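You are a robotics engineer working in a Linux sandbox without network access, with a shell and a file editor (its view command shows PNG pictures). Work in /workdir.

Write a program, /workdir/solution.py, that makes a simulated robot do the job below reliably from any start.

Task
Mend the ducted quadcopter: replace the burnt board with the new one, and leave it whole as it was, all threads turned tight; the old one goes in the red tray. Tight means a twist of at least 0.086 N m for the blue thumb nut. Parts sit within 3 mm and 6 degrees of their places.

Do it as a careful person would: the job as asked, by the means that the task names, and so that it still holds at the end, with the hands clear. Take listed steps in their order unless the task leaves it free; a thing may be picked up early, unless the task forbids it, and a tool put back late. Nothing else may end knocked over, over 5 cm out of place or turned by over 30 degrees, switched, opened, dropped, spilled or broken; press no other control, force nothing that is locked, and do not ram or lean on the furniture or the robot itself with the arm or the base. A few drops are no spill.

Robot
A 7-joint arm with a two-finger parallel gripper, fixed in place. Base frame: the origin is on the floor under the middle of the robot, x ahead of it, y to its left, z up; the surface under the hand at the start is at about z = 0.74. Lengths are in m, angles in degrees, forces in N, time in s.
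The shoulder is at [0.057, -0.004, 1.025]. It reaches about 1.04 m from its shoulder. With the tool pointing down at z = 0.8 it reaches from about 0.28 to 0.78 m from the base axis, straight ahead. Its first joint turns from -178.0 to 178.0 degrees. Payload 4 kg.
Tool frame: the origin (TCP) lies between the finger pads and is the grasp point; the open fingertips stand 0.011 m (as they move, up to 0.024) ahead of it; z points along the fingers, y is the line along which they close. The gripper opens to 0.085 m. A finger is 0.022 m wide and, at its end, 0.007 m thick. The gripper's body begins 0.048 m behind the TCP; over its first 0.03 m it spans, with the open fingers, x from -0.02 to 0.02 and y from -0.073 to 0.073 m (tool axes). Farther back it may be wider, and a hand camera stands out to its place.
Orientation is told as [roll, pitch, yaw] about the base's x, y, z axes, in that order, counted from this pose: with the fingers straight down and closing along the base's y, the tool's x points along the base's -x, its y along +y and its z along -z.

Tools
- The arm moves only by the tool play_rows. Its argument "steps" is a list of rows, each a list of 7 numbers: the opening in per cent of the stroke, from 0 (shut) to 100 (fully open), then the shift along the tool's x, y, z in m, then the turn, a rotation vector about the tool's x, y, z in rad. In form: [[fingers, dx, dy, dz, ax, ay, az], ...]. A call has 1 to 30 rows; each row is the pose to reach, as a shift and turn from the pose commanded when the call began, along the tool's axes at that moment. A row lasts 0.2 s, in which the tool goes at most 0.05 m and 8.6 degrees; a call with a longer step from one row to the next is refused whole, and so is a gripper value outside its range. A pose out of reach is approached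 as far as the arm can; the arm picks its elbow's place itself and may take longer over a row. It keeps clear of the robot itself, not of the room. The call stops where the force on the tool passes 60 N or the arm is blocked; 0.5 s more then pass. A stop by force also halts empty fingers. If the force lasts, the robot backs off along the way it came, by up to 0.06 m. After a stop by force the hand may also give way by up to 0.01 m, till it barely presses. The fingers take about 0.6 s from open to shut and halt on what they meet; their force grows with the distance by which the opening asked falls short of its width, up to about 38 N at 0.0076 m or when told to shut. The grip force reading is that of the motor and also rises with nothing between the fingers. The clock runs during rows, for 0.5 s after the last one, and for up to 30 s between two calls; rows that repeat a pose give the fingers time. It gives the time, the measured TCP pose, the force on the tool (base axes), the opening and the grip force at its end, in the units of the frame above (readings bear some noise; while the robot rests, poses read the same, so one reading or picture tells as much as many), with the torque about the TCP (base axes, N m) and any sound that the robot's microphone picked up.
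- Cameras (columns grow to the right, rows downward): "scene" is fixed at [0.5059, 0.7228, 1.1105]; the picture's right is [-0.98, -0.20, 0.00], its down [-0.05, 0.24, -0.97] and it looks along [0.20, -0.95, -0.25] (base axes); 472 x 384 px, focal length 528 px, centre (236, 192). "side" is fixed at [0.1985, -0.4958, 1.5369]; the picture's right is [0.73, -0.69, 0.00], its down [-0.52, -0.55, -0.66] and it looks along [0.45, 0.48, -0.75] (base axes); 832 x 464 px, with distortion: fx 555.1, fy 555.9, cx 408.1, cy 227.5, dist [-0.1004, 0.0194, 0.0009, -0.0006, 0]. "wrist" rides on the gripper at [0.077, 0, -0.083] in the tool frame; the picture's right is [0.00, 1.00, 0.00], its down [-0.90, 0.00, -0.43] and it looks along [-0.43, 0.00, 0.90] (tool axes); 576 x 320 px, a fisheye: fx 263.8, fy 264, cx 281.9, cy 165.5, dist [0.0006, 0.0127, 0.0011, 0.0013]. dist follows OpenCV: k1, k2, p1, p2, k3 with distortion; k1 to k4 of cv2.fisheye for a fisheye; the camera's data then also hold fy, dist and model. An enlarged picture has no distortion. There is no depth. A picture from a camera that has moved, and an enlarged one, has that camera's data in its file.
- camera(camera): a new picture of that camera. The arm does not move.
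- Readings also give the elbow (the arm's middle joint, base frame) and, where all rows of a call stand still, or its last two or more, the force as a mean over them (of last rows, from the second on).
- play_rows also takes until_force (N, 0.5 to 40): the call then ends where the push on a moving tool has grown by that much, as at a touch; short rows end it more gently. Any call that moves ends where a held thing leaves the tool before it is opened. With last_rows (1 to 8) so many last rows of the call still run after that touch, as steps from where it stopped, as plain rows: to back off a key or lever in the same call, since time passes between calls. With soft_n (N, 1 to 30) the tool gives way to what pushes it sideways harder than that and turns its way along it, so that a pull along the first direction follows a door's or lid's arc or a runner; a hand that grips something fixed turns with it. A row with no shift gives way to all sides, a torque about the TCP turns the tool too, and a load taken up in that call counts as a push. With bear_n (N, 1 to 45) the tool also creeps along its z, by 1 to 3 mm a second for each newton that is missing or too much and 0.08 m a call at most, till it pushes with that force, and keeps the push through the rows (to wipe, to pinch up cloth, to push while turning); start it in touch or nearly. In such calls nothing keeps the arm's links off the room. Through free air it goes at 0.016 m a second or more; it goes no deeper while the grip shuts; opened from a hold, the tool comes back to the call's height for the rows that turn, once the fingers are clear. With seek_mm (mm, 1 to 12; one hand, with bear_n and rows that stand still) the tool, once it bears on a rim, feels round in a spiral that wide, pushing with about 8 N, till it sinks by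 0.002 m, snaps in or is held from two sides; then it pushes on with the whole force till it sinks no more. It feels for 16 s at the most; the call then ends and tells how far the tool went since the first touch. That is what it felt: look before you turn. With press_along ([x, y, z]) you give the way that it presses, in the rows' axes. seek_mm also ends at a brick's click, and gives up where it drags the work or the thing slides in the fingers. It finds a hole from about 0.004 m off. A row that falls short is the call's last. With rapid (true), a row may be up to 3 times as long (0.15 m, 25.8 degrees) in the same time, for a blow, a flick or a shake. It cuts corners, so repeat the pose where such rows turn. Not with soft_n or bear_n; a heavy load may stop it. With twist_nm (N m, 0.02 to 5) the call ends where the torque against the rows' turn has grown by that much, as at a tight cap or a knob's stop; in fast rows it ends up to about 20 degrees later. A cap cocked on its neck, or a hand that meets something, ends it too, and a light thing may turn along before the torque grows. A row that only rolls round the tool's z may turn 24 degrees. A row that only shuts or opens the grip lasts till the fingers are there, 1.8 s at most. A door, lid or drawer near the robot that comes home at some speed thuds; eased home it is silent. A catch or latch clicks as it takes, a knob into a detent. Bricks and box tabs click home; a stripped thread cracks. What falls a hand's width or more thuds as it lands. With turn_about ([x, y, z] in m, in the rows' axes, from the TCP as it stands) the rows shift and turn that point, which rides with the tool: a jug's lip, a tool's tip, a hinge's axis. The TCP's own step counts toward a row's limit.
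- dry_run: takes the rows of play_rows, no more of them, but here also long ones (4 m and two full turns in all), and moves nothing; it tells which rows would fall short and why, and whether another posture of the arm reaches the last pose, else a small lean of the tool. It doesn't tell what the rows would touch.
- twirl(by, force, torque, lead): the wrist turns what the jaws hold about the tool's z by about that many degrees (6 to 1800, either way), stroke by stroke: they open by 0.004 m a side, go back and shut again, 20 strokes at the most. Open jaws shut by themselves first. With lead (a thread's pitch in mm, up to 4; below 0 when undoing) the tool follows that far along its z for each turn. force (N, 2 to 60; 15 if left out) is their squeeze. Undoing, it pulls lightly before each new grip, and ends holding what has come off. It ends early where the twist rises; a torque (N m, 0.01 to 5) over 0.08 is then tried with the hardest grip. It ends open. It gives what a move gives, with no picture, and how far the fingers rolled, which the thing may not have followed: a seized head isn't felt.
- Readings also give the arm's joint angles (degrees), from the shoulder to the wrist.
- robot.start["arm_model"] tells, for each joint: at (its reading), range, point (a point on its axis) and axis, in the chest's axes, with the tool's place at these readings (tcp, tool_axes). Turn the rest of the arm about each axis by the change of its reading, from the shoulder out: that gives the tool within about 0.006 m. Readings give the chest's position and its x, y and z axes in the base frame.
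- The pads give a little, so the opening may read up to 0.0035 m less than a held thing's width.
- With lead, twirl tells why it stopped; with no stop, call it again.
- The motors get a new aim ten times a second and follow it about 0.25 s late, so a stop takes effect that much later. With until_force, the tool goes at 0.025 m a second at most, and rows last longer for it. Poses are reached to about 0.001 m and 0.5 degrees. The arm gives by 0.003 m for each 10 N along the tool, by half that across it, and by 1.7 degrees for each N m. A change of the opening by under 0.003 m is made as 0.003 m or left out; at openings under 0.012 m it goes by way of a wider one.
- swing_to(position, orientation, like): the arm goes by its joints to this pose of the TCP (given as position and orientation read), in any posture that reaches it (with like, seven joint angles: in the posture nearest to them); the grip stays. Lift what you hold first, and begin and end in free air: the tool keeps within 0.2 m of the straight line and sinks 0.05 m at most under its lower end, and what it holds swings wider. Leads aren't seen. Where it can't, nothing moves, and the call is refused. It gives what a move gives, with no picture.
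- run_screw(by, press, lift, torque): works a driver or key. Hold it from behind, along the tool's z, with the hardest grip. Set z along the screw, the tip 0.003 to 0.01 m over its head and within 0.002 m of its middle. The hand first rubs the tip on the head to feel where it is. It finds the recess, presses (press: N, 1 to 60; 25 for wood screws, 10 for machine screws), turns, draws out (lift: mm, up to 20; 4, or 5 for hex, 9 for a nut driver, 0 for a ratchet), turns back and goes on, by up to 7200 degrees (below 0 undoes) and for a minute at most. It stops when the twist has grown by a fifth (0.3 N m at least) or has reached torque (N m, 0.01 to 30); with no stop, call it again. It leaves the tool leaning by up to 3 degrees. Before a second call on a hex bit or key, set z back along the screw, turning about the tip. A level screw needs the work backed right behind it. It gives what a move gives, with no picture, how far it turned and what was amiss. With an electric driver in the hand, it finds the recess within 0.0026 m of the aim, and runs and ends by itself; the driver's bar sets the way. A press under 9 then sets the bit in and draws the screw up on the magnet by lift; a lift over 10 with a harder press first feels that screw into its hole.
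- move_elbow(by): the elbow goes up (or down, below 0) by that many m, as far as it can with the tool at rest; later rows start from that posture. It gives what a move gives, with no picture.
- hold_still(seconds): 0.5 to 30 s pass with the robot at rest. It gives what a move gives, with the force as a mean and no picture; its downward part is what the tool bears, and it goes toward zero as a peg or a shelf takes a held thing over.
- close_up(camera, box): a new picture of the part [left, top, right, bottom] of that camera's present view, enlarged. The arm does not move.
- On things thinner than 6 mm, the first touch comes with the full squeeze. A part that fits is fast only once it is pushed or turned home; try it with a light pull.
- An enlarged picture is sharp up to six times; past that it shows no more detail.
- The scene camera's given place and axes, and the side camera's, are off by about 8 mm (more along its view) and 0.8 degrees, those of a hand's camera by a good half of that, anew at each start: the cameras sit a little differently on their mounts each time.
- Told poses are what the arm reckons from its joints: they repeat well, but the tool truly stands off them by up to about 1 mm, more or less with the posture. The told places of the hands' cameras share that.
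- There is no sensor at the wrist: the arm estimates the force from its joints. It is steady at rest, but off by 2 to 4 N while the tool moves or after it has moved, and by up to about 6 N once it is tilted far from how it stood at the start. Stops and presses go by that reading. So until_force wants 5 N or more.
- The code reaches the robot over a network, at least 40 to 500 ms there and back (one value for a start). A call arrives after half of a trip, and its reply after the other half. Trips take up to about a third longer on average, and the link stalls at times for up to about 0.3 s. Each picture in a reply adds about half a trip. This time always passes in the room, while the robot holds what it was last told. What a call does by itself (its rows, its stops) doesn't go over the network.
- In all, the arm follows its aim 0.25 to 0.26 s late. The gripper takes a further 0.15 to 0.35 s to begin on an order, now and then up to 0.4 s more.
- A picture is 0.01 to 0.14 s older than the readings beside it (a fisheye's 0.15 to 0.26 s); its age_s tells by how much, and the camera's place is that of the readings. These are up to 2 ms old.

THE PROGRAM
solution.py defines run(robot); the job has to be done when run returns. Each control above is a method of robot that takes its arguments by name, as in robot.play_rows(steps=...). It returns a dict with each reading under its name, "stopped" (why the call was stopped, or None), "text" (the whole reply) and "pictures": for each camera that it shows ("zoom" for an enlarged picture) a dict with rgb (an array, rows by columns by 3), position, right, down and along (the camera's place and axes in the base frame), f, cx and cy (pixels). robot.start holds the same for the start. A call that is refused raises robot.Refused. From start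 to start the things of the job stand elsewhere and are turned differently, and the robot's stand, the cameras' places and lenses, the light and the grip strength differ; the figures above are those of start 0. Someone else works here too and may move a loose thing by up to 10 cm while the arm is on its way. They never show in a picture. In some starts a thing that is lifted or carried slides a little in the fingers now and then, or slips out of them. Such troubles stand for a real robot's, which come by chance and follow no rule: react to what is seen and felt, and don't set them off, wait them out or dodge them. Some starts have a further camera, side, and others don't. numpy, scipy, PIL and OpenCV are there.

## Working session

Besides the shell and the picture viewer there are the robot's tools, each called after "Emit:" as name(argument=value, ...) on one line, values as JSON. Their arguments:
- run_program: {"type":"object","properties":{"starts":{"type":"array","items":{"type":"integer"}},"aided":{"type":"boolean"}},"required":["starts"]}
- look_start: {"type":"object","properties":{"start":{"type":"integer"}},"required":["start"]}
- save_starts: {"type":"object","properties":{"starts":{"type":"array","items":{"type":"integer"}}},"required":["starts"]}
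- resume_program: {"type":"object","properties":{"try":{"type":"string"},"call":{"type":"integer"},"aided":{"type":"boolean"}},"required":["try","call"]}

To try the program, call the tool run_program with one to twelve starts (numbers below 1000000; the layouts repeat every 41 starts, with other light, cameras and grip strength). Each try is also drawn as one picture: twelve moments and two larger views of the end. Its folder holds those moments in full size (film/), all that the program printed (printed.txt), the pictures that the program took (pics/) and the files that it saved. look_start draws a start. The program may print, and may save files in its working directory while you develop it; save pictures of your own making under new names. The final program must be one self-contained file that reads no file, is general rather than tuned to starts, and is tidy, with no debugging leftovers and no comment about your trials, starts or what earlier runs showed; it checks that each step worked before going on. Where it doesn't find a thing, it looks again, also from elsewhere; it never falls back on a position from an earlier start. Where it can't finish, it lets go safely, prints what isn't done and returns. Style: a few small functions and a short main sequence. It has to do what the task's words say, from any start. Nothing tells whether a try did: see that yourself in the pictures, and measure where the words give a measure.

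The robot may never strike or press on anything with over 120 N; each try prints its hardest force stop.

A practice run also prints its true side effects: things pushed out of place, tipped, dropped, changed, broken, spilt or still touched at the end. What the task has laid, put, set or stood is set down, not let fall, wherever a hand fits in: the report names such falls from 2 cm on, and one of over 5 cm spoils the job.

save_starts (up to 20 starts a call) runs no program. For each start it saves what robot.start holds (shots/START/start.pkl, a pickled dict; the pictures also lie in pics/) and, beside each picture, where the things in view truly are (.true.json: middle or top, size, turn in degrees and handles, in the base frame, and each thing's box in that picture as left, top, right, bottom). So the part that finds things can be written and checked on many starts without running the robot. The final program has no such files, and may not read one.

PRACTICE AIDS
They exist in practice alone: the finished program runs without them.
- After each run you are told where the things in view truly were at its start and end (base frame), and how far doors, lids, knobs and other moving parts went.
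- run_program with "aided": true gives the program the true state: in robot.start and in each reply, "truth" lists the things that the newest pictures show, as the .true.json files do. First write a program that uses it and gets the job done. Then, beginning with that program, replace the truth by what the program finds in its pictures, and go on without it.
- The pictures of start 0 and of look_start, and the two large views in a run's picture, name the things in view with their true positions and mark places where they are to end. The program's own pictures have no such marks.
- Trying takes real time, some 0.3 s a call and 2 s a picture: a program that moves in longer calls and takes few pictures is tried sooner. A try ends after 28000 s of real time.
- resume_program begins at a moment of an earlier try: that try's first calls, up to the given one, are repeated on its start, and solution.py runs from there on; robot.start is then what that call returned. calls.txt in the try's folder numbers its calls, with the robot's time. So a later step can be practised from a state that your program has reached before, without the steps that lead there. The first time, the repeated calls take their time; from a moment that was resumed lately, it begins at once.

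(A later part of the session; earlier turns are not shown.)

```bash
cd /workdir; ls; ls runs | tail -5; wc -l dev/core.py solution.py; cat dev/core.py | sed -n 1,560p
```

```text
dev
pics
runs
shots
solution.py
start0
028_start1
028_start11
028_start2
028_start5
028_start8
 1078 dev/core.py
 1201 solution.py
 2279 total
"""Mends the ducted quadcopter: nut off, canopy off, boards swapped, canopy on, nut tight.

Lengths are in mm and angles in degrees; a pose is a 4 x 4 matrix.
The hand's frame lies at the TCP, with z up the arm and x toward the camera.
The drone's frame lies in the middle of its top plate, with x toward the tail.
A part's frame lies in the middle of its underside and, once fitted, runs as the drone's.
"""
from contextlib import suppress
from dataclasses import dataclass, field
from itertools import product

import cv2
import numpy as np
from numpy.lib.stride_tricks import sliding_window_view
from numpy.linalg import inv, norm
from scipy.ndimage import map_coordinates, maximum_position
from scipy.optimize import least_squares
from scipy.spatial.transform import Rotation

TABLE = 740            # rough height of the table
STAND = 46.8           # the drone's plate over the table
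CRUISE = 68            # the TCP over the plate while it travels
PITCH = 0.8            # of the nut's thread
TIGHT = 0.15           # N m
TOUCH = 7              # N
TRIES = 8
CELL = 3               # of the map of the table
MAP = np.arange(-900, 900, CELL)
LIGHT, DARK, WARM, COLD, RED, BLUE = range(6)
TWO_WAYS, FOUR_WAYS, ANY_WAY = (0, 180), (0, 90, -90, 180), (0, 45, -45, 90, -90)
FREE, LEVEL, FLAT = (3, 3, 3, 4, 4, 4), (3, 3, 3, 0, 0, 4), (3, 3, 0, 0, 0, 4)


class Trouble(Exception):
    """A step did not work out."""


# ---------------------------------------------------------------- poses

def pose(x=0, y=0, z=0, roll=0, pitch=0, yaw=0):
    matrix = np.eye(4)
    matrix[:3, :3] = Rotation.from_euler('xyz', [roll, pitch, yaw], degrees=True).as_matrix()
    matrix[:3, 3] = x, y, z
    return matrix


def numbers(frame):
    return np.r_[frame[:3, 3], Rotation.from_matrix(frame[:3, :3]).as_euler('xyz', degrees=True)]


def unit(vectors):
    return vectors / norm(vectors, axis=-1, keepdims=True)


def placed(frame, points):
    return points @ frame[:3, :3].T + frame[:3, 3]


def raised(frame, by):
    return pose(z=by) @ frame


def heading(frame):
    return np.degrees(np.arctan2(frame[1, 0], frame[0, 0]))


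def bearing(frame):
    return np.degrees(np.arctan2(frame[1, 3], frame[0, 3]))


def tilt(frame):
    return np.degrees(np.arccos(np.clip(frame[2, 2], -1, 1)))


def level(frame):
    return pose(*frame[:3, 3], yaw=heading(frame))


def twist(hand):
    """How far the wrist is rolled from 'camera outward'; the joint ends near 180."""
    return heading(pose(yaw=-bearing(hand)) @ hand)


def gap(one, other):
    """Distance and angle between two poses."""
    change = inv(one) @ other
    return norm(change[:3, 3]), np.degrees(Rotation.from_matrix(change[:3, :3]).magnitude())


LEANS = [pose(roll=12 * a, pitch=12 * b) for a, b in ((0, 0), (1, 0), (-1, 0), (0, 1), (0, -1))]


def between(start, roll, goal, share):
    """A pose on the way, which runs round the robot and unwinds the last joint from its roll."""
    ends = [np.r_[bearing(end), numbers(pose(yaw=-bearing(end)) @ end)] for end in (start, goal)]
    ends[0][-1] += 360 * round((roll - ends[0][-1]) / 360)
    around, *rest = ends[0] + share * (ends[1] - ends[0])
    return pose(yaw=around) @ pose(*rest)


# ---------------------------------------------------------------- what things look like

class Outline:
    """The edges of a thing, in groups that all have to show. A group has a row for each
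    point: x, y, z, the outward normal, the colour layer that is higher on the inside, and
    the height of a wall of that colour below it."""

    def __init__(self, *groups):
        rows = np.array(sum(groups, []))
        self.points, self.normals = rows[:, :3], rows[:, 3:5]
        self.layers, self.walls = rows[:, 5].astype(int), rows[:, 6]
        self.groups = np.repeat(range(len(groups)), [len(group) for group in groups])

    def silhouette(self, frame, eye):
        """Points, normals and tangents; a wall that faces the eye shows its foot."""
        points, normals, up = placed(frame, self.points), self.normals @ frame[:3, :2].T, frame[:3, 2]
        facing = ((eye - points) * normals).sum(1) > 0
        return points - np.outer(facing * self.walls, up), normals, np.cross(up, normals)

    def score(self, found):
        """The share of points found, in the group that has the least."""
        return min(np.bincount(self.groups, found) / np.bincount(self.groups))


class FallenNut(Outline):
    """The nut's bare silhouette when it has tipped over by that angle."""
    SECTORS = 48

    def __init__(self, fall):
        heights = np.linspace(0, 14, 57)
        radii = np.interp(heights, [4.6, 4.8, 5.5, 13.3, 14], [5, 8.2, 8.7, 8.7, 8.1])
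        super().__init__(*(ring(0, 0, z - 9.4, radius, BLUE, 90) for z, radius in zip(heights, radii)))
        self.points = placed(pose(pitch=fall), self.points)
        self.points[:, 2] -= self.points[:, 2].min()
        self.layers, self.groups = np.full(self.SECTORS, BLUE), np.zeros(self.SECTORS, int)

    def silhouette(self, frame, eye):
        points = placed(frame, self.points)
        ray = unit(eye - points.mean(0))
        side = unit(np.cross(ray, frame[:3, 0]))
        flat = (points - points.mean(0)) @ (side + 1j * np.cross(ray, side))
        sectors = np.rint(np.angle(flat) * self.SECTORS / (2 * np.pi)) % self.SECTORS
        edge = points[np.ravel(maximum_position(abs(flat), sectors, range(self.SECTORS)))]
        normals = unit(np.cross(np.roll(edge, -1, 0) - np.roll(edge, 1, 0), ray))
        return edge, normals, np.cross(ray, normals)


def ring(x, y, z, radius, layer, count=16, wall=0):
    """The rim of a disc or, with a radius below 0, of a hole."""
    angles = (np.arange(count) + 0.5) * 2 * np.pi / count
    return [[x + radius * np.cos(a), y + radius * np.sin(a), z,
             np.cos(a), np.sin(a), layer, wall] for a in angles]


def path(corners, z, layer, count=8, wall=0):
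    """Straight edges through corners, listed anticlockwise."""
    rows = []
    for start, end in zip(np.array(corners[:-1]), np.array(corners[1:])):
        dx, dy = (end - start) / norm(end - start)
        rows += [[*point, z, dy, -dx, layer, wall]
                 for point in np.linspace(start, end, count + 2)[1:-1]]
    return rows


def mirrored(rows):
    return rows + (np.array(rows) * [1, -1, 1, 1, -1, 1, 1]).tolist()


def box(x, y, half_x, half_y):
    return [(x + a * half_x, y + b * half_y)
            for a, b in ((1, 1), (-1, 1), (-1, -1), (1, -1), (1, 1))]


CORNERS = np.array(list(product((-1, 1), repeat=2)))
DUCTS = 56 * CORNERS
FRAME = Outline(sum((ring(*duct + 4.5 * corner, 0.5, 1.3, LIGHT, 8)
                     for duct in DUCTS for corner in CORNERS), [])
                + ring(-74, 0, 1.2, 2.65, LIGHT) + ring(76, 0, 1.2, 2.65, LIGHT))
BORE = ring(0, 0, 14, -3.3, COLD, 24)
NUT = Outline(BORE, BORE + ring(0, 0, 14, 8.05, COLD, 40), ring(0, 0, 13.3, 8.65, BLUE, 24, wall=7.9))
SHELL = (mirrored(path([(71.1, 0), (71.1, 9.1)], 3, RED, 4, wall=3)
                  + path([(71, 9.1), (31, 9.1)], 3, RED, 12, wall=3)
                  + path([(28.9, 11), (28.9, 25)], 22.4, RED, 6, wall=22.4)
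                  + path([(18, 25.6), (0, 25.6)], 26.5, RED, 4, wall=26.5)
                  + path([(2, 25.6), (-16, 25.6)], 27.6, RED, 4, wall=27.6)
                  + path([(-28.9, 25), (-28.9, 14)], 22.4, RED, 6, wall=22.4)
                  + path([(-32, 12.1), (-44, 12.1)], 20.4, RED, 6, wall=17)
                  + path([(-52, 9.1), (-65.2, 9.1), (-65.2, 0)], 3, RED, 4, wall=3)))
CANOPY = Outline(SHELL + ring(62, 0, 3, -2.9, RED, 12, wall=3)
                 + ring(-58, 0, 3, -2.4, RED, 8, wall=3))
WHOLE = Outline(SHELL, ring(62, 0, 17, 8, COLD, 24))
GROMMETS = sum((ring(*15.25 * corner, 9, radius, WARM, 12)
                for corner in CORNERS for radius in (3.85, -1.9)), [])
ARROW = path([(-18.95, 0), (-9.3, -7.28), (-9.3, 7.28), (-18.95, 0)], 7, LIGHT)
BOARD = Outline(GROMMETS + path(box(0, 0, 20, 20), 7, COLD), ARROW)
BOARD_ON_EDGE = Outline(path(box(0, 0, 3.5, 20), 40, DARK, wall=40),
                        path([(1.9, 20), (1.9, -20)], 40, COLD))
BOARD_ON_FACE = Outline(sum((ring(*15.25 * corner, 9, 1.9, DARK, 6) for corner in CORNERS),
                            path(box(0, 0, 20, 20), 9, DARK, wall=7)))
TRAY = Outline(path(box(0, 0, 49, 59), 25, RED, 12, wall=25))


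@dataclass(eq=False)
class Rest:
    """One way for a part to lie."""
    outline: Outline
    headings: range = range(1)   # that look different
    turns: tuple = ()            # headings of the hand that can hold it
    tips: float = 1.5            # the fingertips over the table, when it is gripped
    slack: tuple = FREE          # how freely a picture may move and turn it
    enough: float = 0.5          # the score by which it is known


@dataclass(eq=False)
class Part:
    name: str
    rests: list                  # upright first
    hue: float
    area: float                  # of that hue, seen from above
    radius: float
    width: float = 0             # between the jaws
    leeway: float = 8            # how far off its middle it may be held for fitting
    place: np.ndarray = field(default_factory=pose)
    pins: float = 12.3           # what it has to clear on its way into place
    headroom: float = 17         # how high over the plate it is carried
    gates: tuple = ((-140, 0),)  # where it may pass the drone's edge
    berth: tuple = (-150, 0)     # about where it is laid aside
    tip: float = 90              # how far it is turned at a time when it has fallen over
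    burnt: bool = None           # tells the two boards apart
    pose: np.ndarray = None      # where it was last seen
    held: np.ndarray = None      # its pose in the hand
    fallen: int = 0              # which of its rests it has
    lost: bool = False           # it has slipped and has not been seen since

    @property
    def rest(self):
        return self.rests[self.fallen]

    @property
    def outline(self):
        return self.rest.outline


# ---------------------------------------------------------------- pictures

def project(lens, points):
    """Pixels of points that are given in the camera's frame."""
    x, y, z = np.moveaxis(points, -1, 0)
    scale = 1 / np.maximum(z, 1)
    if lens.get('model') == 'fisheye':
        off_axis = np.hypot(x, y) + 1e-9
        angle = np.arctan2(off_axis, z)
        scale = angle * np.polyval([*lens['dist'][::-1], 1], angle ** 2) / off_axis
    return np.stack([lens['cx'] + lens['f'] * scale * x,
                     lens['cy'] + lens.get('fy', lens['f']) * scale * y], -1)


class View:
    """A picture of the hand camera and the pose that the hand had."""

    def __init__(self, picture, hand, mount):
        self.lens, self.hand, self.camera = picture, hand, hand @ mount
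        self.rgb = picture['rgb'].astype(np.float32) / 255
        soft = cv2.GaussianBlur(self.rgb, (0, 0), 1)
        warm = soft[..., 0] - soft[..., 2]
        red = warm / (soft.sum(2) + 0.3)
        self.layers = np.dstack([soft.min(2), -soft.mean(2), warm, -warm, red, -red])

    def pixels(self, points):
        return project(self.lens, placed(inv(self.camera), points))

    def from_above(self, image, xs, ys, z):
        """The image laid out on a level grid, indexed by x and y."""
        grid = np.stack(np.broadcast_arrays(xs[:, None], ys, z), -1)
        return cv2.remap(image, self.pixels(grid).astype(np.float32), None, cv2.INTER_LINEAR)

    def edges(self, shape, frame, reach):
        """Seeks each edge point across its edge. Gives which are found and a function
        that tells by how many mm the outline misses them when it has another pose."""
        eye = self.camera[:3, 3]
        points, normals, tangents = shape.silhouette(frame, eye)
        at = self.pixels(points)
        along = self.pixels(points + 0.1 * tangents) - at
        across = along[:, ::-1] * [1, -1] / norm(along, axis=1, keepdims=True)
        across *= np.sign(((self.pixels(points + 0.1 * normals) - at) * across).sum(1))[:, None]
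        pixel = np.median(0.1 / norm(along, axis=1))
        span = max(2, round(reach / pixel))
        u, v = (at + np.arange(-span - 1, span + 2)[:, None, None] * across).T
        layer = np.broadcast_to(shape.layers[:, None], u.shape)
        profile = map_coordinates(self.layers, [v, u, layer], order=1, cval=np.nan)
        drop = np.nan_to_num(profile[:, :-2] - profile[:, 2:])
        best = drop[:, 1:-1].argmax(1) + 1
        before, peak, after = (drop[np.arange(len(at)), best + k] for k in (-1, 0, 1))
        found = peak > np.maximum(0.025, np.maximum(before, after))
        offset = best - span + 0.5 * (before - after) / np.minimum(before - 2 * peak + after, -1e-6)
        seen, local = at + offset[:, None] * across, placed(inv(frame), points)
        return found, lambda other: (
            pixel * ((self.pixels(placed(other, local)) - seen) * across).sum(1)[found])


def softened(errors, scale):
    """Shrinks the errors that are large, so that stray edges count for little."""
    return scale * np.sign(errors) * np.sqrt(np.log1p((errors / scale) ** 2))


def fit(view, shape, guess, slack):
    """Moves an outline onto the picture's edges; gives its pose and its score."""
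    change = np.zeros(6)
    for reach in (3, 2, 1.2, 0.6, 0.6):
        found, misses = view.edges(shape, guess @ pose(*change * slack), reach)
        change = least_squares(
            lambda c: np.r_[softened(misses(guess @ pose(*c * slack)), reach / 4), 0.2 * c],
            change, max_nfev=12).x
    return guess @ pose(*change * slack), shape.score(found)


def best_fit(view, shape, guesses, slack=FREE):
    return max((fit(view, shape, guess, slack) for guess in guesses), key=lambda result: result[1])


def search(view, shape, guess, headings, span=30):
    """Slides and turns an outline over the picture; gives the likeliest poses."""
    eye, height = view.camera[:3, 3], guess[2, 3] + shape.points[:, 2].mean()
    half = int(span + 1.5 * norm(shape.points[:, :2], axis=1).max())
    steps = np.arange(-half, half + 0.5, 0.5)
    flat = view.from_above(view.layers, guess[0, 3] + steps, guess[1, 3] + steps, height)
    slope = np.stack(np.gradient(cv2.GaussianBlur(flat, (0, 0), 1.6)[::2, ::2], axis=(0, 1)))
    slope /= norm(slope, axis=0) + 0.03
    windows = sliding_window_view(slope.transpose(3, 0, 1, 2).copy(), (2 * span + 1,) * 2, (2, 3))
    weights = -1 / np.sqrt(np.bincount(shape.groups))[shape.groups, None]
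    matches = []
    for yaw in headings:
        turned = guess @ pose(yaw=yaw)
        points, normals, _ = shape.silhouette(turned, eye)
        points = eye + (points - eye) * (height - eye[2]) / (points[:, 2:] - eye[2])
        cells = np.rint(points[:, :2] - guess[:2, 3]).astype(int) + half - span
        i, j = cells.clip(0, 2 * (half - span)).T
        match = np.tensordot((normals[:, :2] * weights).astype(np.float32),
                             windows[shape.layers, :, i, j], 2)
        x, y = np.unravel_index(match.argmax(), match.shape)
        matches.append((match.max(), pose(x - span, y - span) @ turned))
    peaks = [match for k, match in enumerate(matches)
             if match[0] >= max(matches[k - 1][0], matches[(k + 1) % len(matches)][0])]
    return [frame for _, frame in sorted(peaks, key=lambda match: -match[0])[:4]]


def colours(view, z):
    """Hue, saturation and value on the map of the table, for things at height z."""
    darkest = view.rgb.min(2)
    white = np.median(view.rgb[darkest >= np.percentile(darkest, 70)], axis=0)
    return cv2.split(cv2.cvtColor(view.from_above(view.rgb / white, MAP, MAP, z), cv2.COLOR_RGB2HSV))


def tinted(view, hue, z):
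    """Where things of that hue lie on the map."""
    hues, saturation, value = colours(view, z)
    spread, least = (20, 0.14) if 180 < hue < 300 else (14, 0.25)
    mask = (abs((hues - hue + 180) % 360 - 180) < spread) & (saturation > least) & (value > 0.25)
    return cv2.morphologyEx(mask.astype(np.uint8), cv2.MORPH_CLOSE, np.ones((5, 5)))


def blobs(view, part, z, dark=False):
    """Places within reach that have the part's colour and about its size, likeliest first."""
    top = z + part.rests[0].outline.points[:, 2].mean()
    mask = np.uint8(colours(view, top)[2] < 0.45) if dark else tinted(view, part.hue, top)
    _, _, stats, middles = cv2.connectedComponentsWithStats(mask)
    misfits = abs(np.log(stats[:, cv2.CC_STAT_AREA] * CELL ** 2 / part.area))
    places = MAP[0] + CELL * middles[:, ::-1]
    sideways = abs(view.pixels(np.insert(places, 2, z, axis=1))[:, 0] - view.lens['cx'])
    return [pose(*places[i], z, yaw=bearing(pose(*places[i]))) for i in misfits.argsort()
            if misfits[i] < 2 and 280 < norm(places[i]) < 880 and sideways[i] < 220][:6]


# ---------------------------------------------------------------- the arm

def fingertips(opening):
    """How far the fingertips stand below the TCP."""
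    return np.interp(opening, [0, 17, 40.5, 51, 64, 85], [24, 24.3, 22.5, 20.9, 18, 11.1])


def hand_points(opening):
    """Corners of the fingers, knuckles, body and camera in the hand's frame."""
    inner = opening / 2
    corners = [(11, inner, 0), (11, inner + 7, 0), (11, inner + 13, 7), (14, inner + 31, 42),
               (19, 67, 95)]
    points = [(a * x, b * y, z) for x, y, z in corners for a in (-1, 0, 1) for b in (-1, 1)]
    points += [(x, y, 100) for x in (-53, 97) for y in (-22, 22)]
    return np.array(points) - [0, 0, fingertips(opening)]


def spare_reach(hand):
    return 735 - norm(placed(hand, np.array([0, 0, 309.5])) - [60, 0, 1025])


class Arm:
    def __init__(self, robot):
        self.robot, self.opening, self.holding = robot, 85, False
        self.read(robot.start)
        self.lens = lens = robot.start['pictures']['wrist']
        camera = pose(*1000 * np.array(lens['position']))
        axes = np.c_[lens['right'], lens['down'], lens['along']]
        camera[:3, :3] = Rotation.from_matrix(axes).as_matrix()
        self.mount = inv(self.hand) @ camera

    def read(self, reply):
        self.hand = pose(*1000 * np.array(reply['position']), *reply['orientation']) @ pose(yaw=180)
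        self.width, self.stopped = 1000 * reply['grip_width'], reply['stopped'] or ''
        self.joints = reply['joint angles']

    def call(self, name, **arguments):
        try:
            self.read(getattr(self.robot, name)(**arguments))
        except self.robot.Refused as refusal:
            raise Trouble(refusal) from refusal

    def swing(self, goal):
        """Brings the arm to a pose with its elbow up and its wrist unwound, where it can."""
        *position, roll, pitch, yaw = numbers(goal @ pose(yaw=180))
        with suppress(Trouble):
            self.call('swing_to', position=[float(p / 1000) for p in position],
                      orientation=[float(roll), float(pitch), float(yaw)],
                      like=[float(bearing(goal)), 25, 0, 80, 0, 75, 0])

    def move(self, goal, step=30, **guard):
        """Goes to a pose; with a guard, tells whether it touched something on the way."""
        while True:
            roll = self.joints[-1]
            way = [between(self.hand, roll, goal, share) for share in np.linspace(0, 1, 9)]
            length, angle = 8 * np.max([gap(*pair) for pair in zip(way, way[1:])], axis=0)
            count = int(max(length / step, angle / 7.5)) + 1
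            rows = []
            for k in range(min(count, 22)):
                change = inv(self.hand) @ between(self.hand, roll, goal, (k + 1) / count)
                turn = Rotation.from_matrix(change[:3, :3]).as_rotvec()
                row = np.r_[change[:3, 3] / 1000, turn] * [1, -1, -1, 1, -1, -1]
                rows.append([self.opening / 0.85, *row.tolist()])
            expected = self.hand @ change
            self.call('play_rows', steps=rows, **guard)
            if self.holding and (self.width < 5 or 'left the tool' in self.stopped):
                self.holding = False
                raise Trouble('the part slipped out of the fingers')
            if self.stopped and not guard:
                raise Trouble(self.stopped)
            if not self.stopped and gap(self.hand, expected)[0] > 8:
                raise Trouble('the arm fell short of its goal')
            if self.stopped or count == len(rows):
                return bool(self.stopped)

    def feel(self, goal, step=2, force=TOUCH):
        return self.move(goal, step, until_force=force)

    def grip(self, opening):
        self.opening, self.holding = opening, False
        self.call('play_rows', steps=[[opening / 0.85, 0, 0, 0, 0, 0, 0]] * 4)

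    def picture(self):
        return View(self.robot.camera(camera='wrist')['pictures']['wrist'], self.hand, self.mount)

    def close_up(self, points):
        """An enlarged picture of as much of these points as is in view."""
        pixels = project(self.lens, placed(inv(self.hand @ self.mount), points))
        size = self.lens['rgb'].shape[1::-1]
        middle = np.clip((pixels.max(0) + pixels.min(0)) / 2, 0, size)
        half = np.maximum(np.ptp(pixels, axis=0) / 2 + 4, 40)
        corners = np.clip([middle - half, middle + half], 0, size).astype(int)
        reply = self.robot.close_up(camera='wrist', box=corners.ravel().tolist())
        return View(reply['pictures']['zoom'], self.hand, self.mount)


# ---------------------------------------------------------------- finding things

class Job:
    """The arm, the parts and what is known of where they are."""

    def __init__(self, robot):
        self.arm = Arm(robot)
        self.drone = None
        self.bare = np.zeros((len(MAP), len(MAP)), bool)
        board = [Rest(BOARD, range(0, 360, 5), FOUR_WAYS, 1),
                 Rest(BOARD_ON_EDGE, range(0, 360, 5), TWO_WAYS, 16, LEVEL, 0.7),
                 Rest(BOARD_ON_FACE, range(-45, 45, 5), FOUR_WAYS, 1, FREE, 0.7)]
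        canopy = [Rest(CANOPY, range(0, 360, 3), TWO_WAYS, 4)]
        nut = [Rest(NUT, range(1), ANY_WAY, 1.5, LEVEL, 0.62),
               Rest(FallenNut(54), range(0, 360, 10), TWO_WAYS, 1.5, FLAT, 0.8),
               Rest(FallenNut(90), range(0, 360, 10), TWO_WAYS, 1.5, FLAT, 0.8),
               Rest(FallenNut(180), range(1), ANY_WAY, 1.5, FLAT, 0.8)]
        self.old, self.new = (
            Part(name, board, 226, 1200, 29, width=40, burnt=name == 'burnt board',
                 gates=((-140, 0), (0, 140), (0, -140))) for name in ('burnt board', 'new board'))
        self.canopy = Part('canopy', canopy, 22, 4000, 72, width=50.6, leeway=10, gates=((-180, 0),))
        self.nut = Part('nut', nut, 215, 350, 10, width=17.5, place=pose(62, 0, 3), pins=9,
                        headroom=37, berth=(-130, -110), tip=72)
        self.parts = self.nut, self.canopy, self.old, self.new
        self.tray = Part('tray', [Rest(TRAY, range(-90, 90, 3), slack=FLAT)], 358, 13000, 78)

    @property
    def table(self):
        return TABLE if self.drone is None else self.drone[2, 3] - STAND

    def aloft(self, hand):
        """That pose of the hand, drawn back along the fingers to the travelling height."""
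        return hand @ pose(z=max(0, self.table + STAND + CRUISE - hand[2, 3]) / hand[2, 2])

    def travel(self, goal):
        for stop in (self.aloft(self.arm.hand), self.aloft(goal), goal):
            if max(gap(self.arm.hand, stop)) > 2:
                self.arm.move(stop)


def look(arm, points, frame, margin):
    """A close-up of these points of a thing, with a margin all round."""
    return arm.close_up(np.vstack([placed(frame, points) + [*margin * c, 0] for c in CORNERS]))


def is_burnt(view, board):
    """Whether the board's plug is much darker than its white arrow."""
    u, v = view.pixels(placed(board, np.array([[15.8, 0, 9], [-12.5, 0, 7]]))).T
    plug, arrow = map_coordinates(view.layers[..., LIGHT], [v, u], order=1)
    return plug < 0.5 * arrow


def recognise(view, part, guesses, allowance=0):
    """Notes how a part lies if it shows at one of the guesses, which are given by rest.
    An upright outline has inner edges too, so its score counts for more."""
    sightings = []
    for fallen, frames in guesses.items():
        rest = part.rests[fallen]
        frame, quality = best_fit(view, rest.outline, frames, rest.slack)
        for _ in range(2):
            if rest.outline in (BOARD, CANOPY) and 0.2 < quality < 0.6:
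                frame, quality = best_fit(view, rest.outline, [frame @ lean for lean in LEANS])
        if quality >= rest.enough - allowance:
            sightings.append((quality + 0.4 * (not fallen), fallen, frame))
    if not sightings:
        return False
    _, fallen, frame = max(sightings)
    if not fallen and part.burnt not in (None, is_burnt(view, frame)):
        return False
    part.fallen, part.lost = fallen, False
    if tilt(frame) < 2.5:
        frame, _ = fit(view, part.outline, level(frame), np.minimum(part.rest.slack, LEVEL))
    part.pose = frame
    return True


def spot(arm, part, guess):
    """Looks for the part round a rough place, however it lies."""
    view = look(arm, np.array([[0, 0, 0], [0, 0, part.width]]), guess, part.radius + 25)
    guesses = [search(view, rest.outline, guess, rest.headings) for rest in part.rests]
    return recognise(view, part, dict(enumerate(guesses)))


def see(arm, part):
    """Looks whether the part is still about where it was, and takes its pose anew."""
    view = look(arm, part.outline.points, part.pose, 8)
    return recognise(view, part, dict.fromkeys((0, part.fallen), [part.pose]), 0.1)


def lookout(around, radius):
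    return pose(yaw=around) @ pose(radius, 0, TABLE + 300, pitch=-15)
```

```bash
cd /workdir; sed -n 560,1200p dev/core.py
```

```text
    return pose(yaw=around) @ pose(radius, 0, TABLE + 300, pitch=-15)


def unwind(job):
    """Goes high up and straightens the arm out, if its shoulder has wound itself up."""
    arm, goal = job.arm, lookout(bearing(job.arm.hand), 460)
    if max(abs(arm.joints[0] - bearing(arm.hand)), abs(arm.joints[2])) < 50:
        return
    for stop in (job.aloft(arm.hand), raised(job.aloft(arm.hand), 60), goal):
        with suppress(Trouble):
            arm.move(stop)
    if arm.hand[2, 3] > job.table + 160:
        arm.swing(goal)


def survey(job):
    """A wide picture; what it shows of bare table goes into the map."""
    view = job.arm.picture()
    _, saturation, value = colours(view, job.table)
    job.bare |= (saturation < 0.12) & (value > 0.65)
    return view


def whereabouts(job, part, view):
    """Where the part may lie: on the table, or at some height on the drone."""
    yield from blobs(view, part, job.table)
    for height in (STAND, STAND - 25, STAND + 25) if part.width else ():
        for guess in blobs(view, part, job.table + height):
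            if norm((guess - job.drone)[:2, 3]) < 125:
                yield guess
    if part.lost:
        yield pose(*part.pose[:2, 3], job.table)
    if part.burnt is not None:
        yield from blobs(view, part, job.table, dark=True)


def locate(job, part):
    """Seeks a part from where the hand is, and then from several places high up."""
    for stop in [None, *product((0, 20, -20), (600, 480)), (0, 380), (45, 480), (-45, 480)]:
        if stop:
            job.travel(lookout(bearing(job.drone) + stop[0], stop[1]))
        if any(spot(job.arm, part, guess) for guess in whereabouts(job, part, survey(job))):
            return
    raise Trouble(f'the {part.name} is nowhere to be seen')


def seek_frame(arm, guess):
    """The frame's pose from the heads of its screws, or None if they do not show."""
    view = look(arm, FRAME.points, guess, 15)
    for height in (0, -6, 6):
        guesses = search(view, FRAME, raised(guess, height), range(-4, 5), 15)
        frame, quality = best_fit(view, FRAME, guesses)
        if quality > 0.65:
            return frame
    return None


def find_drone(job):
    arm, first = job.arm, bearing(job.arm.hand)
    whole = Part('quadcopter', [Rest(WHOLE, range(0, 360, 3))], 22, 4000, 72)
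    arm.swing(lookout(first, 500))
    for around in first + np.array([0, 30, -30, 60, -60, 100, -100]):
        arm.move(lookout(np.clip(around, -170, 170), 500))
        for guess in blobs(survey(job), whole, TABLE + STAND):
            if spot(arm, whole, guess) and (frame := seek_frame(arm, whole.pose)) is not None:
                job.drone = level(frame)
                return
    raise Trouble('the quadcopter is nowhere to be seen')


def see_drone(job):
    """Takes the drone's pose anew from where the hand is; the arm errs with its posture."""
    view = look(job.arm, FRAME.points, job.drone, 8)
    frame, quality = fit(view, FRAME, job.drone, (2, 2, 1, 0, 0, 1))
    if quality < 0.25:
        raise Trouble('the frame does not show')
    job.drone = level(frame)


def calibrate(job):
    """Finds how the camera sits on the hand, from views all round and a touch on the canopy."""
    arm, sightings = job.arm, []
    for x, y, yaw in ((0, -15, 80), (0, 15, -80), (-60, 0, 0), (-10, 0, 0)):
        job.travel(job.drone @ pose(x, y, CRUISE + 10, yaw=yaw))
        if (frame := seek_frame(arm, job.drone)) is not None:
            sightings.append((arm.hand, inv(arm.hand @ arm.mount) @ frame))
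    if len(sightings) < 3:
        raise Trouble('the frame does not show')

    def unpack(c):
        return arm.mount @ pose(*c[:6]), job.drone @ pose(*c[6:9], yaw=c[9])

    def misses(c):
        mount, drone = unpack(c)
        errors = [numbers(inv(drone) @ hand @ mount @ seen) for hand, seen in sightings]
        return np.r_[np.ravel(errors * np.repeat([1, 3], 3)), c[:6] * np.repeat([0.05, 1], 3)]

    arm.mount, job.drone = unpack(least_squares(misses, np.zeros(10), loss='soft_l1').x)
    arm.grip(12)
    roof = job.drone @ pose(z=30 + fingertips(12))
    job.travel(raised(roof, 30))
    if not arm.feel(raised(roof, -30), 1.5):
        raise Trouble('the fingers did not meet the canopy')
    error = arm.hand[2, 3] - roof[2, 3]
    arm.mount, job.drone = raised(arm.mount, error), raised(job.drone, error)
    arm.move(job.aloft(arm.hand))
    arm.grip(85)
    for part in (job.nut, job.canopy, job.old):
        part.pose = job.drone @ part.place


def get_bearings(job):
    find_drone(job)
    calibrate(job)
    job.travel(lookout(bearing(job.drone), 600))
    locate(job, job.new)
    locate(job, job.tray)
    job.travel(lookout(bearing(job.drone), 450))
    survey(job)


# ---------------------------------------------------------------- picking up and setting down

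def clearance(job, part, points):
    """How near points come to the ducts, the leaflet behind the tail, or other parts."""
    x, y, z = placed(inv(job.drone), points).T
    leaflet = max(100, (inv(job.drone) @ part.pose)[0, 3] + 32) + 0.55 * (z + STAND)
    gaps = [leaflet - x] + [np.maximum(np.hypot(x - a, y - b) - 47, z) for a, b in DUCTS]
    for other in (job.tray, job.nut, job.canopy, job.new):
        if other is not part:
            local, size = placed(inv(other.pose), points), abs(other.outline.points).max(0)
            gaps.append((abs(local) - size).max(1))
    return np.min(gaps)


def fittable(job, part, held):
    """Whether a part that is held like this can go straight into its place."""
    hand = job.drone @ part.place @ inv(held)
    tips = placed(inv(held), np.array([0, 0, -fingertips(part.width)]))
    return (not part.fallen and abs(tips[:2]).max() < part.leeway and tilt(held) < 11
            and abs(twist(hand)) < 135 and (tilt(held) < 2 or spare_reach(job.aloft(hand)) > 8))


def grasps(part):
    """Ways to hold a part: the hand's heading on it, offset along it and lean."""
    offsets = (0, 7, -7, 14, -14) if part.outline.points[:, 0].max() > 15 else (0,)
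    return product(part.rest.turns, offsets, (0, 9, -9, 18, -18))


def choose_grasp(job, part, ways, shunned):
    """The hand's pose in the part's frame: clear of other things, within reach, and plain."""
    points, options = hand_points(part.width + 8), []
    for turn, offset, lean in ways:
        tips = pose(offset, 0, part.rest.tips + 11 * abs(np.sin(np.radians(lean))), pitch=lean)
        grasp = pose(yaw=turn) @ tips @ pose(z=fingertips(part.width))
        grasp[2, 3] += max(0, job.table + 1.5 - placed(part.pose @ grasp, points)[:, 2].min())
        hand = part.pose @ grasp
        way = np.vstack([placed(hand @ pose(z=back), points) for back in (0, 15, 30, 45)])
        reach = min(spare_reach(job.aloft(hand)), spare_reach(raised(hand, 50)))
        cost = (3 * max(0, 6 - clearance(job, part, way))
                + 3 * max(0, 8 - reach) + 3 * max(0, abs(twist(hand)) - 150)
                + 0.3 * abs(offset) + 0.3 * abs(lean) + 0.01 * abs(turn) + grasp[2, 3]
                + 4 * (not fittable(job, part, inv(grasp))) + 10 * shunned.count(turn % 180))
        options.append((cost, turn, grasp))
    return min(options, key=lambda option: option[0])[1:]


def check_grip(job, part):
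    """Takes the part's pose in the hand anew, as it may have slid; tells whether it shows."""
    if part.fallen:
        return False
    arm = job.arm
    expected = arm.hand @ part.held
    view = look(arm, part.outline.points, expected, 10)
    frame, quality = fit(view, part.outline, expected, (1, 1, 1, 0.2, 0.2, 1))
    if quality < 0.45 or gap(frame, expected)[0] > 1.5:
        guesses = [expected, *search(view, part.outline, expected, [0], 15)]
        frame, quality = best_fit(view, part.outline, guesses)
    if quality > 0.4:
        part.held = inv(arm.hand) @ frame
    return quality > 0.4


def pinch_crosswise(job, part, grasp):
    """Centres a round part under the hand, where there is room to turn."""
    arm, points = job.arm, hand_points(part.width + 8)
    way = [part.pose @ grasp @ pose(yaw=yaw) for yaw in
           np.linspace(0, -np.copysign(90, twist(arm.hand)), 5)]
    if tilt(way[0]) > 4 or min(clearance(job, part, placed(hand, points)) for hand in way) < 3:
        return
    arm.feel(way[-1])
    arm.grip(0)
    aside = (inv(arm.hand) @ part.pose)[1, 3]
    part.pose[:3, 3] -= aside * arm.hand[:3, 1]
    arm.grip(part.width + 8)
    arm.feel(part.pose @ grasp)


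def lift(job, part):
    """Raises the gripped part off its pins, or out from under the ducts and up past them."""
    arm = job.arm
    points = placed(inv(job.drone) @ arm.hand @ part.held, part.outline.points)
    for duct in DUCTS if points[:, 2].max() < -10 else ():
        away = points[:, :2] - duct
        if (short := 52 - norm(away, axis=1).min()) > 0:
            shift = job.drone[:3, :2] @ away.mean(0) * short / norm(away.mean(0))
            arm.feel(pose(*shift) @ raised(arm.hand, 2))
    arm.move(raised(arm.hand, max(16, 10 - points[:, 2].min())), 4)


def pick_up(job, part, ways=None):
    arm, shunned = job.arm, []
    for _ in range(TRIES):
        unwind(job)
        turn, grasp = choose_grasp(job, part, ways or grasps(part), shunned)
        job.travel(job.aloft(part.pose @ grasp))
        arm.grip(part.width + 8)
        if not see(arm, part):
            locate(job, part)
            ways = None
            continue
        arm.feel(part.pose @ grasp @ pose(z=29 + 3 * (part is job.canopy)), 5)
        if not see(arm, part):
            spot(arm, part, part.pose)
            continue
        arm.feel(part.pose @ grasp @ pose(z=12), 5)
        arm.feel(part.pose @ grasp)
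        if gap(arm.hand, part.pose @ grasp)[0] > 3:
            shunned.append(turn % 180)
            continue
        if part.outline is NUT:
            pinch_crosswise(job, part, grasp)
        arm.grip(0)
        if abs(arm.width - part.width) < 2.5:
            arm.holding, part.held = True, inv(arm.hand) @ part.pose
            lift(job, part)
            check_grip(job, part)
            return
        arm.grip(part.width + 12)
    raise Trouble(f'the {part.name} cannot be gripped')


def release(job, part):
    job.arm.grip(part.width + 8)
    part.pose, part.held = job.arm.hand @ part.held, None
    job.arm.move(job.aloft(job.arm.hand), 15)


def over(part, spot):
    """The hand's pose that stands the held part on a spot; the spot's heading is the hand's."""
    return spot @ pose(yaw=heading(part.held)) @ inv(part.held)


def carry(job, part, goal, sink=0):
    """Takes the held part to over a goal: low, and never across an open duct on its way to or
    from its place. Once off the drone, it may sink by that much."""
    start = job.arm.hand
    ends = sorted((inv(job.drone) @ hand @ part.held for hand in (start, goal)),
                  key=lambda end: norm(end[:2, 3]))
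    stops = [(start, 0), (goal, 0), (goal, sink)]
    if norm(ends[0][:2, 3]) < 70 and norm(ends[1][:2, 3]) > 110:
        gate = min(part.gates, key=lambda gate: norm(gate - ends[1][:2, 3]))
        gate = job.drone @ pose(*gate - ends[0][:2, 3]) @ ends[0] @ inv(part.held)
        stops[1:2] = (gate, 0), (gate, sink)
    for hand, lower in stops:
        frame = hand @ part.held
        underside = frame[2, 3] - part.radius * np.sin(np.radians(tilt(frame)))
        hand = raised(hand, job.drone[2, 3] + part.headroom - lower - underside)
        if max(gap(job.arm.hand, hand)) > 2:
            job.arm.move(hand)


def set_down(job, part, spot, early=5):
    """Lowers the part till it stands and lets go; keeps hold if it touches too early."""
    job.arm.feel(raised(over(part, spot), 12), 5)
    check_grip(job, part)
    job.arm.feel(raised(over(part, spot), -6), 1.5)
    if job.arm.hand[2, 3] - over(part, spot)[2, 3] > early:
        return False
    release(job, part)
    part.pose = level(raised(part.pose, spot[2, 3] - part.pose[2, 3]))
    return True


def park(job, part, margin=25, across=False):
    """Stands the held part on bare table between the robot and the drone."""
    x, y = np.meshgrid(MAP, MAP, indexing='ij')
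    room = CELL * cv2.distanceTransform(job.bare.astype(np.uint8), cv2.DIST_L2, 5)
    taken = [(job.drone, 125)] + [(other.pose, other.radius + 15) for other in
                                  (job.tray, job.nut, job.canopy, job.new) if other is not part]
    berth = (job.drone @ pose(*part.berth))[:3, 3]
    for early in (5, 5, 60):
        for frame, radius in taken:
            room = np.minimum(room, np.hypot(x - frame[0, 3], y - frame[1, 3]) - radius)
        cost = (np.hypot(x - berth[0], y - berth[1])
                + 20 * np.maximum(0, part.radius + margin - room)
                + 20 * np.maximum(0, abs(np.hypot(x, y) - 520) - 150))
        spot = pose(x.flat[cost.argmin()], y.flat[cost.argmin()], job.table)
        spot = spot @ pose(yaw=bearing(spot) + (90 if across else -heading(part.held) / 2))
        carry(job, part, over(part, spot))
        if set_down(job, part, spot, early):
            return
        taken.append((spot, part.radius + 30))
    raise Trouble(f'there is no room for the {part.name}')


def tip_up(job, part):
    """Turns a fallen part toward upright: it is picked up with the hand leaning
    one way and let go with the hand leaning the other."""
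    arm, tips = job.arm, pose(z=-fingertips(part.width))
    turn = min(part.rest.turns, key=lambda turn: gap(pose(yaw=turn), inv(level(part.held)))[1])
    way = (0, 0, 30) if part.rest.turns is TWO_WAYS else (turn, -4, 30)
    park(job, part, 90, across=True)
    pick_up(job, part, [way])
    if tilt(part.held) < 25:
        return park(job, part)
    arm.move(arm.hand @ tips @ pose(pitch=-part.tip) @ inv(tips))
    arm.feel(raised(arm.hand, job.table + part.radius + 8 - (arm.hand @ tips)[2, 3]), 5)
    arm.feel(raised(arm.hand, -part.radius - 8), 1)
    part.lost = True
    release(job, part)
    job.travel(lookout(bearing(part.pose), 460))
    locate(job, part)


def in_tray(job, part):
    return (abs((inv(job.tray.pose) @ part.pose)[:3, 3]) < (40, 50, 9)).all()


def lay_in_tray(job, part):
    for _ in range(3):
        carry(job, part, over(part, job.tray.pose), sink=26)
        if not see(job.arm, job.tray):
            locate(job, job.tray)
        elif set_down(job, part, raised(job.tray.pose, 3)):
            break
    if not (part.held is None and see(job.arm, part) and in_tray(job, part)):
        raise Trouble(f'the {part.name} is not in the tray')


# ---------------------------------------------------------------- taking apart and fitting

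def insert(job, part, depth):
    """Lines the held part up with its place and lowers it to that height over it."""
    arm = job.arm

    def goal(height):
        return raised(job.drone @ part.place @ inv(part.held), height)

    carry(job, part, goal(0))
    for _ in range(3):
        arm.move(goal(part.pins + 7), 8)
        if not (check_grip(job, part) and fittable(job, part, part.held)):
            break
        see_drone(job)
        arm.move(goal(part.pins + 2), 2)
        arm.feel(goal(depth - 2), 1)
        if arm.hand[2, 3] < goal(depth + 2)[2, 3]:
            return
    raise Trouble(f'the {part.name} does not go into its place')


def in_place(job, part, depth=0):
    """Looks whether the part sits in its place, or at most that far above it."""
    job.travel(job.aloft(job.drone @ part.place))
    see_drone(job)
    home = job.drone @ part.place
    part.pose = raised(home, depth)
    if not see(job.arm, part):
        locate(job, part)
        return False
    x, y, z, *angles = numbers(inv(home) @ part.pose)
    return np.hypot(x, y) < 2.2 and -2.5 < z < depth + 2.5 and norm(angles) < 4


def take_for_fitting(job, part):
    for _ in range(TRIES):
        pick_up(job, part)
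        if fittable(job, part, part.held):
            return
        (tip_up if part.fallen else park)(job, part)
    raise Trouble(f'the {part.name} cannot be held for fitting')


def fit_part(job, part, depth=0):
    take_for_fitting(job, part)
    insert(job, part, depth)
    release(job, part)
    if not in_place(job, part, depth):
        raise Trouble(f'the {part.name} does not sit in its place')


def on_stud(job):
    return gap(job.nut.pose, job.drone @ job.nut.place)[0] < 10


def grip_nut(job, depth=0):
    """Grips the nut on its stud."""
    arm, nut = job.arm, job.nut
    grasp = nut.place @ pose(z=depth + 3.7 + fingertips(nut.width))
    job.travel(job.aloft(job.drone @ grasp))
    arm.grip(nut.width + 10)
    arm.feel(job.drone @ grasp @ pose(z=16), 5)
    see_drone(job)
    arm.feel(job.drone @ grasp)
    arm.grip(0)
    if abs(arm.width - nut.width) > 2.5:
        arm.grip(nut.width + 10)
        job.travel(lookout(bearing(job.drone), 600))
        locate(job, nut)
        raise Trouble('the nut is not on its stud')


def turn_nut(job, way, sign, limits):
    """Twirls with one limit after the other, till the reply holds the sign that is waited for."""
    for limit in limits:
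        job.arm.call('twirl', by=1440 * way, lead=PITCH * way, **limit)
        if sign in job.arm.stopped:
            return
    raise Trouble('the nut does not follow its thread')


def remove_nut(job):
    arm, nut = job.arm, job.nut
    if on_stud(job):
        grip_nut(job)
        turn_nut(job, -1, 'come off', [dict(force=35)] * 5)
        arm.grip(0)
        arm.holding, nut.held = True, pose(z=-5.7 - fingertips(nut.width))
        arm.move(raised(arm.hand, 16), 3)
        check_grip(job, nut)
    else:
        pick_up(job, nut)
    park(job, nut)


def remove_canopy(job):
    pick_up(job, job.canopy)
    park(job, job.canopy)


def remove_old_board(job):
    if not in_tray(job, job.old):
        take_for_fitting(job, job.old)
        lay_in_tray(job, job.old)


def fit_new_board(job):
    fit_part(job, job.new)


def fit_canopy(job):
    fit_part(job, job.canopy)


def tighten_nut(job):
    arm, nut = job.arm, job.nut
    if not on_stud(job):
        fit_part(job, nut, 5.5)
    grip_nut(job, 5.5)
    for count in (4, 2):
        limits = [dict(force=25, torque=torque) for torque in [TIGHT] * count + [0.75 * TIGHT]]
        turn_nut(job, 1, 'torque asked for', limits)
    arm.grip(nut.width + 10)
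    if not in_place(job, nut):
        remove_nut(job)
        raise Trouble('the nut did not run down to the canopy')


def let_go(job):
    """Sets down whatever is held and lifts the hand clear."""
    arm = job.arm
    for part in job.parts:
        if part.held is not None and arm.holding:
            unwind(job)
            park(job, part)
        elif part.held is not None:
            part.pose, part.held, part.lost = arm.hand @ part.held, None, True
    arm.grip(min(85, arm.width + 8))
    unwind(job)
    arm.move(job.aloft(arm.hand))


def recover(job):
    let_go(job)
    for part in job.parts:
        if part.lost:
            locate(job, part)


def persist(job, step):
    """Does a step, and does it again after a mishap."""
    for attempt in range(TRIES):
        try:
            if attempt:
                recover(job)
            return step(job)
        except Trouble as trouble:
            print(f'{step.__name__}: {trouble}')
    raise Trouble('too many mishaps')


STEPS = [get_bearings, remove_nut, remove_canopy, remove_old_board,
         fit_new_board, fit_canopy, tighten_nut]


def run(robot):
    job, to_do = Job(robot), list(STEPS)
    with suppress(Trouble):
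        while to_do:
            persist(job, to_do[0])
            to_do.pop(0)
    with suppress(Trouble):
        persist(job, let_go)
        job.arm.move(raised(job.arm.hand, 80) if to_do else lookout(bearing(job.drone), 500))
    if to_do:
        print('Not done:', ', '.join(step.__name__ for step in to_do))
    else:
        print('The quadcopter is mended.')
```

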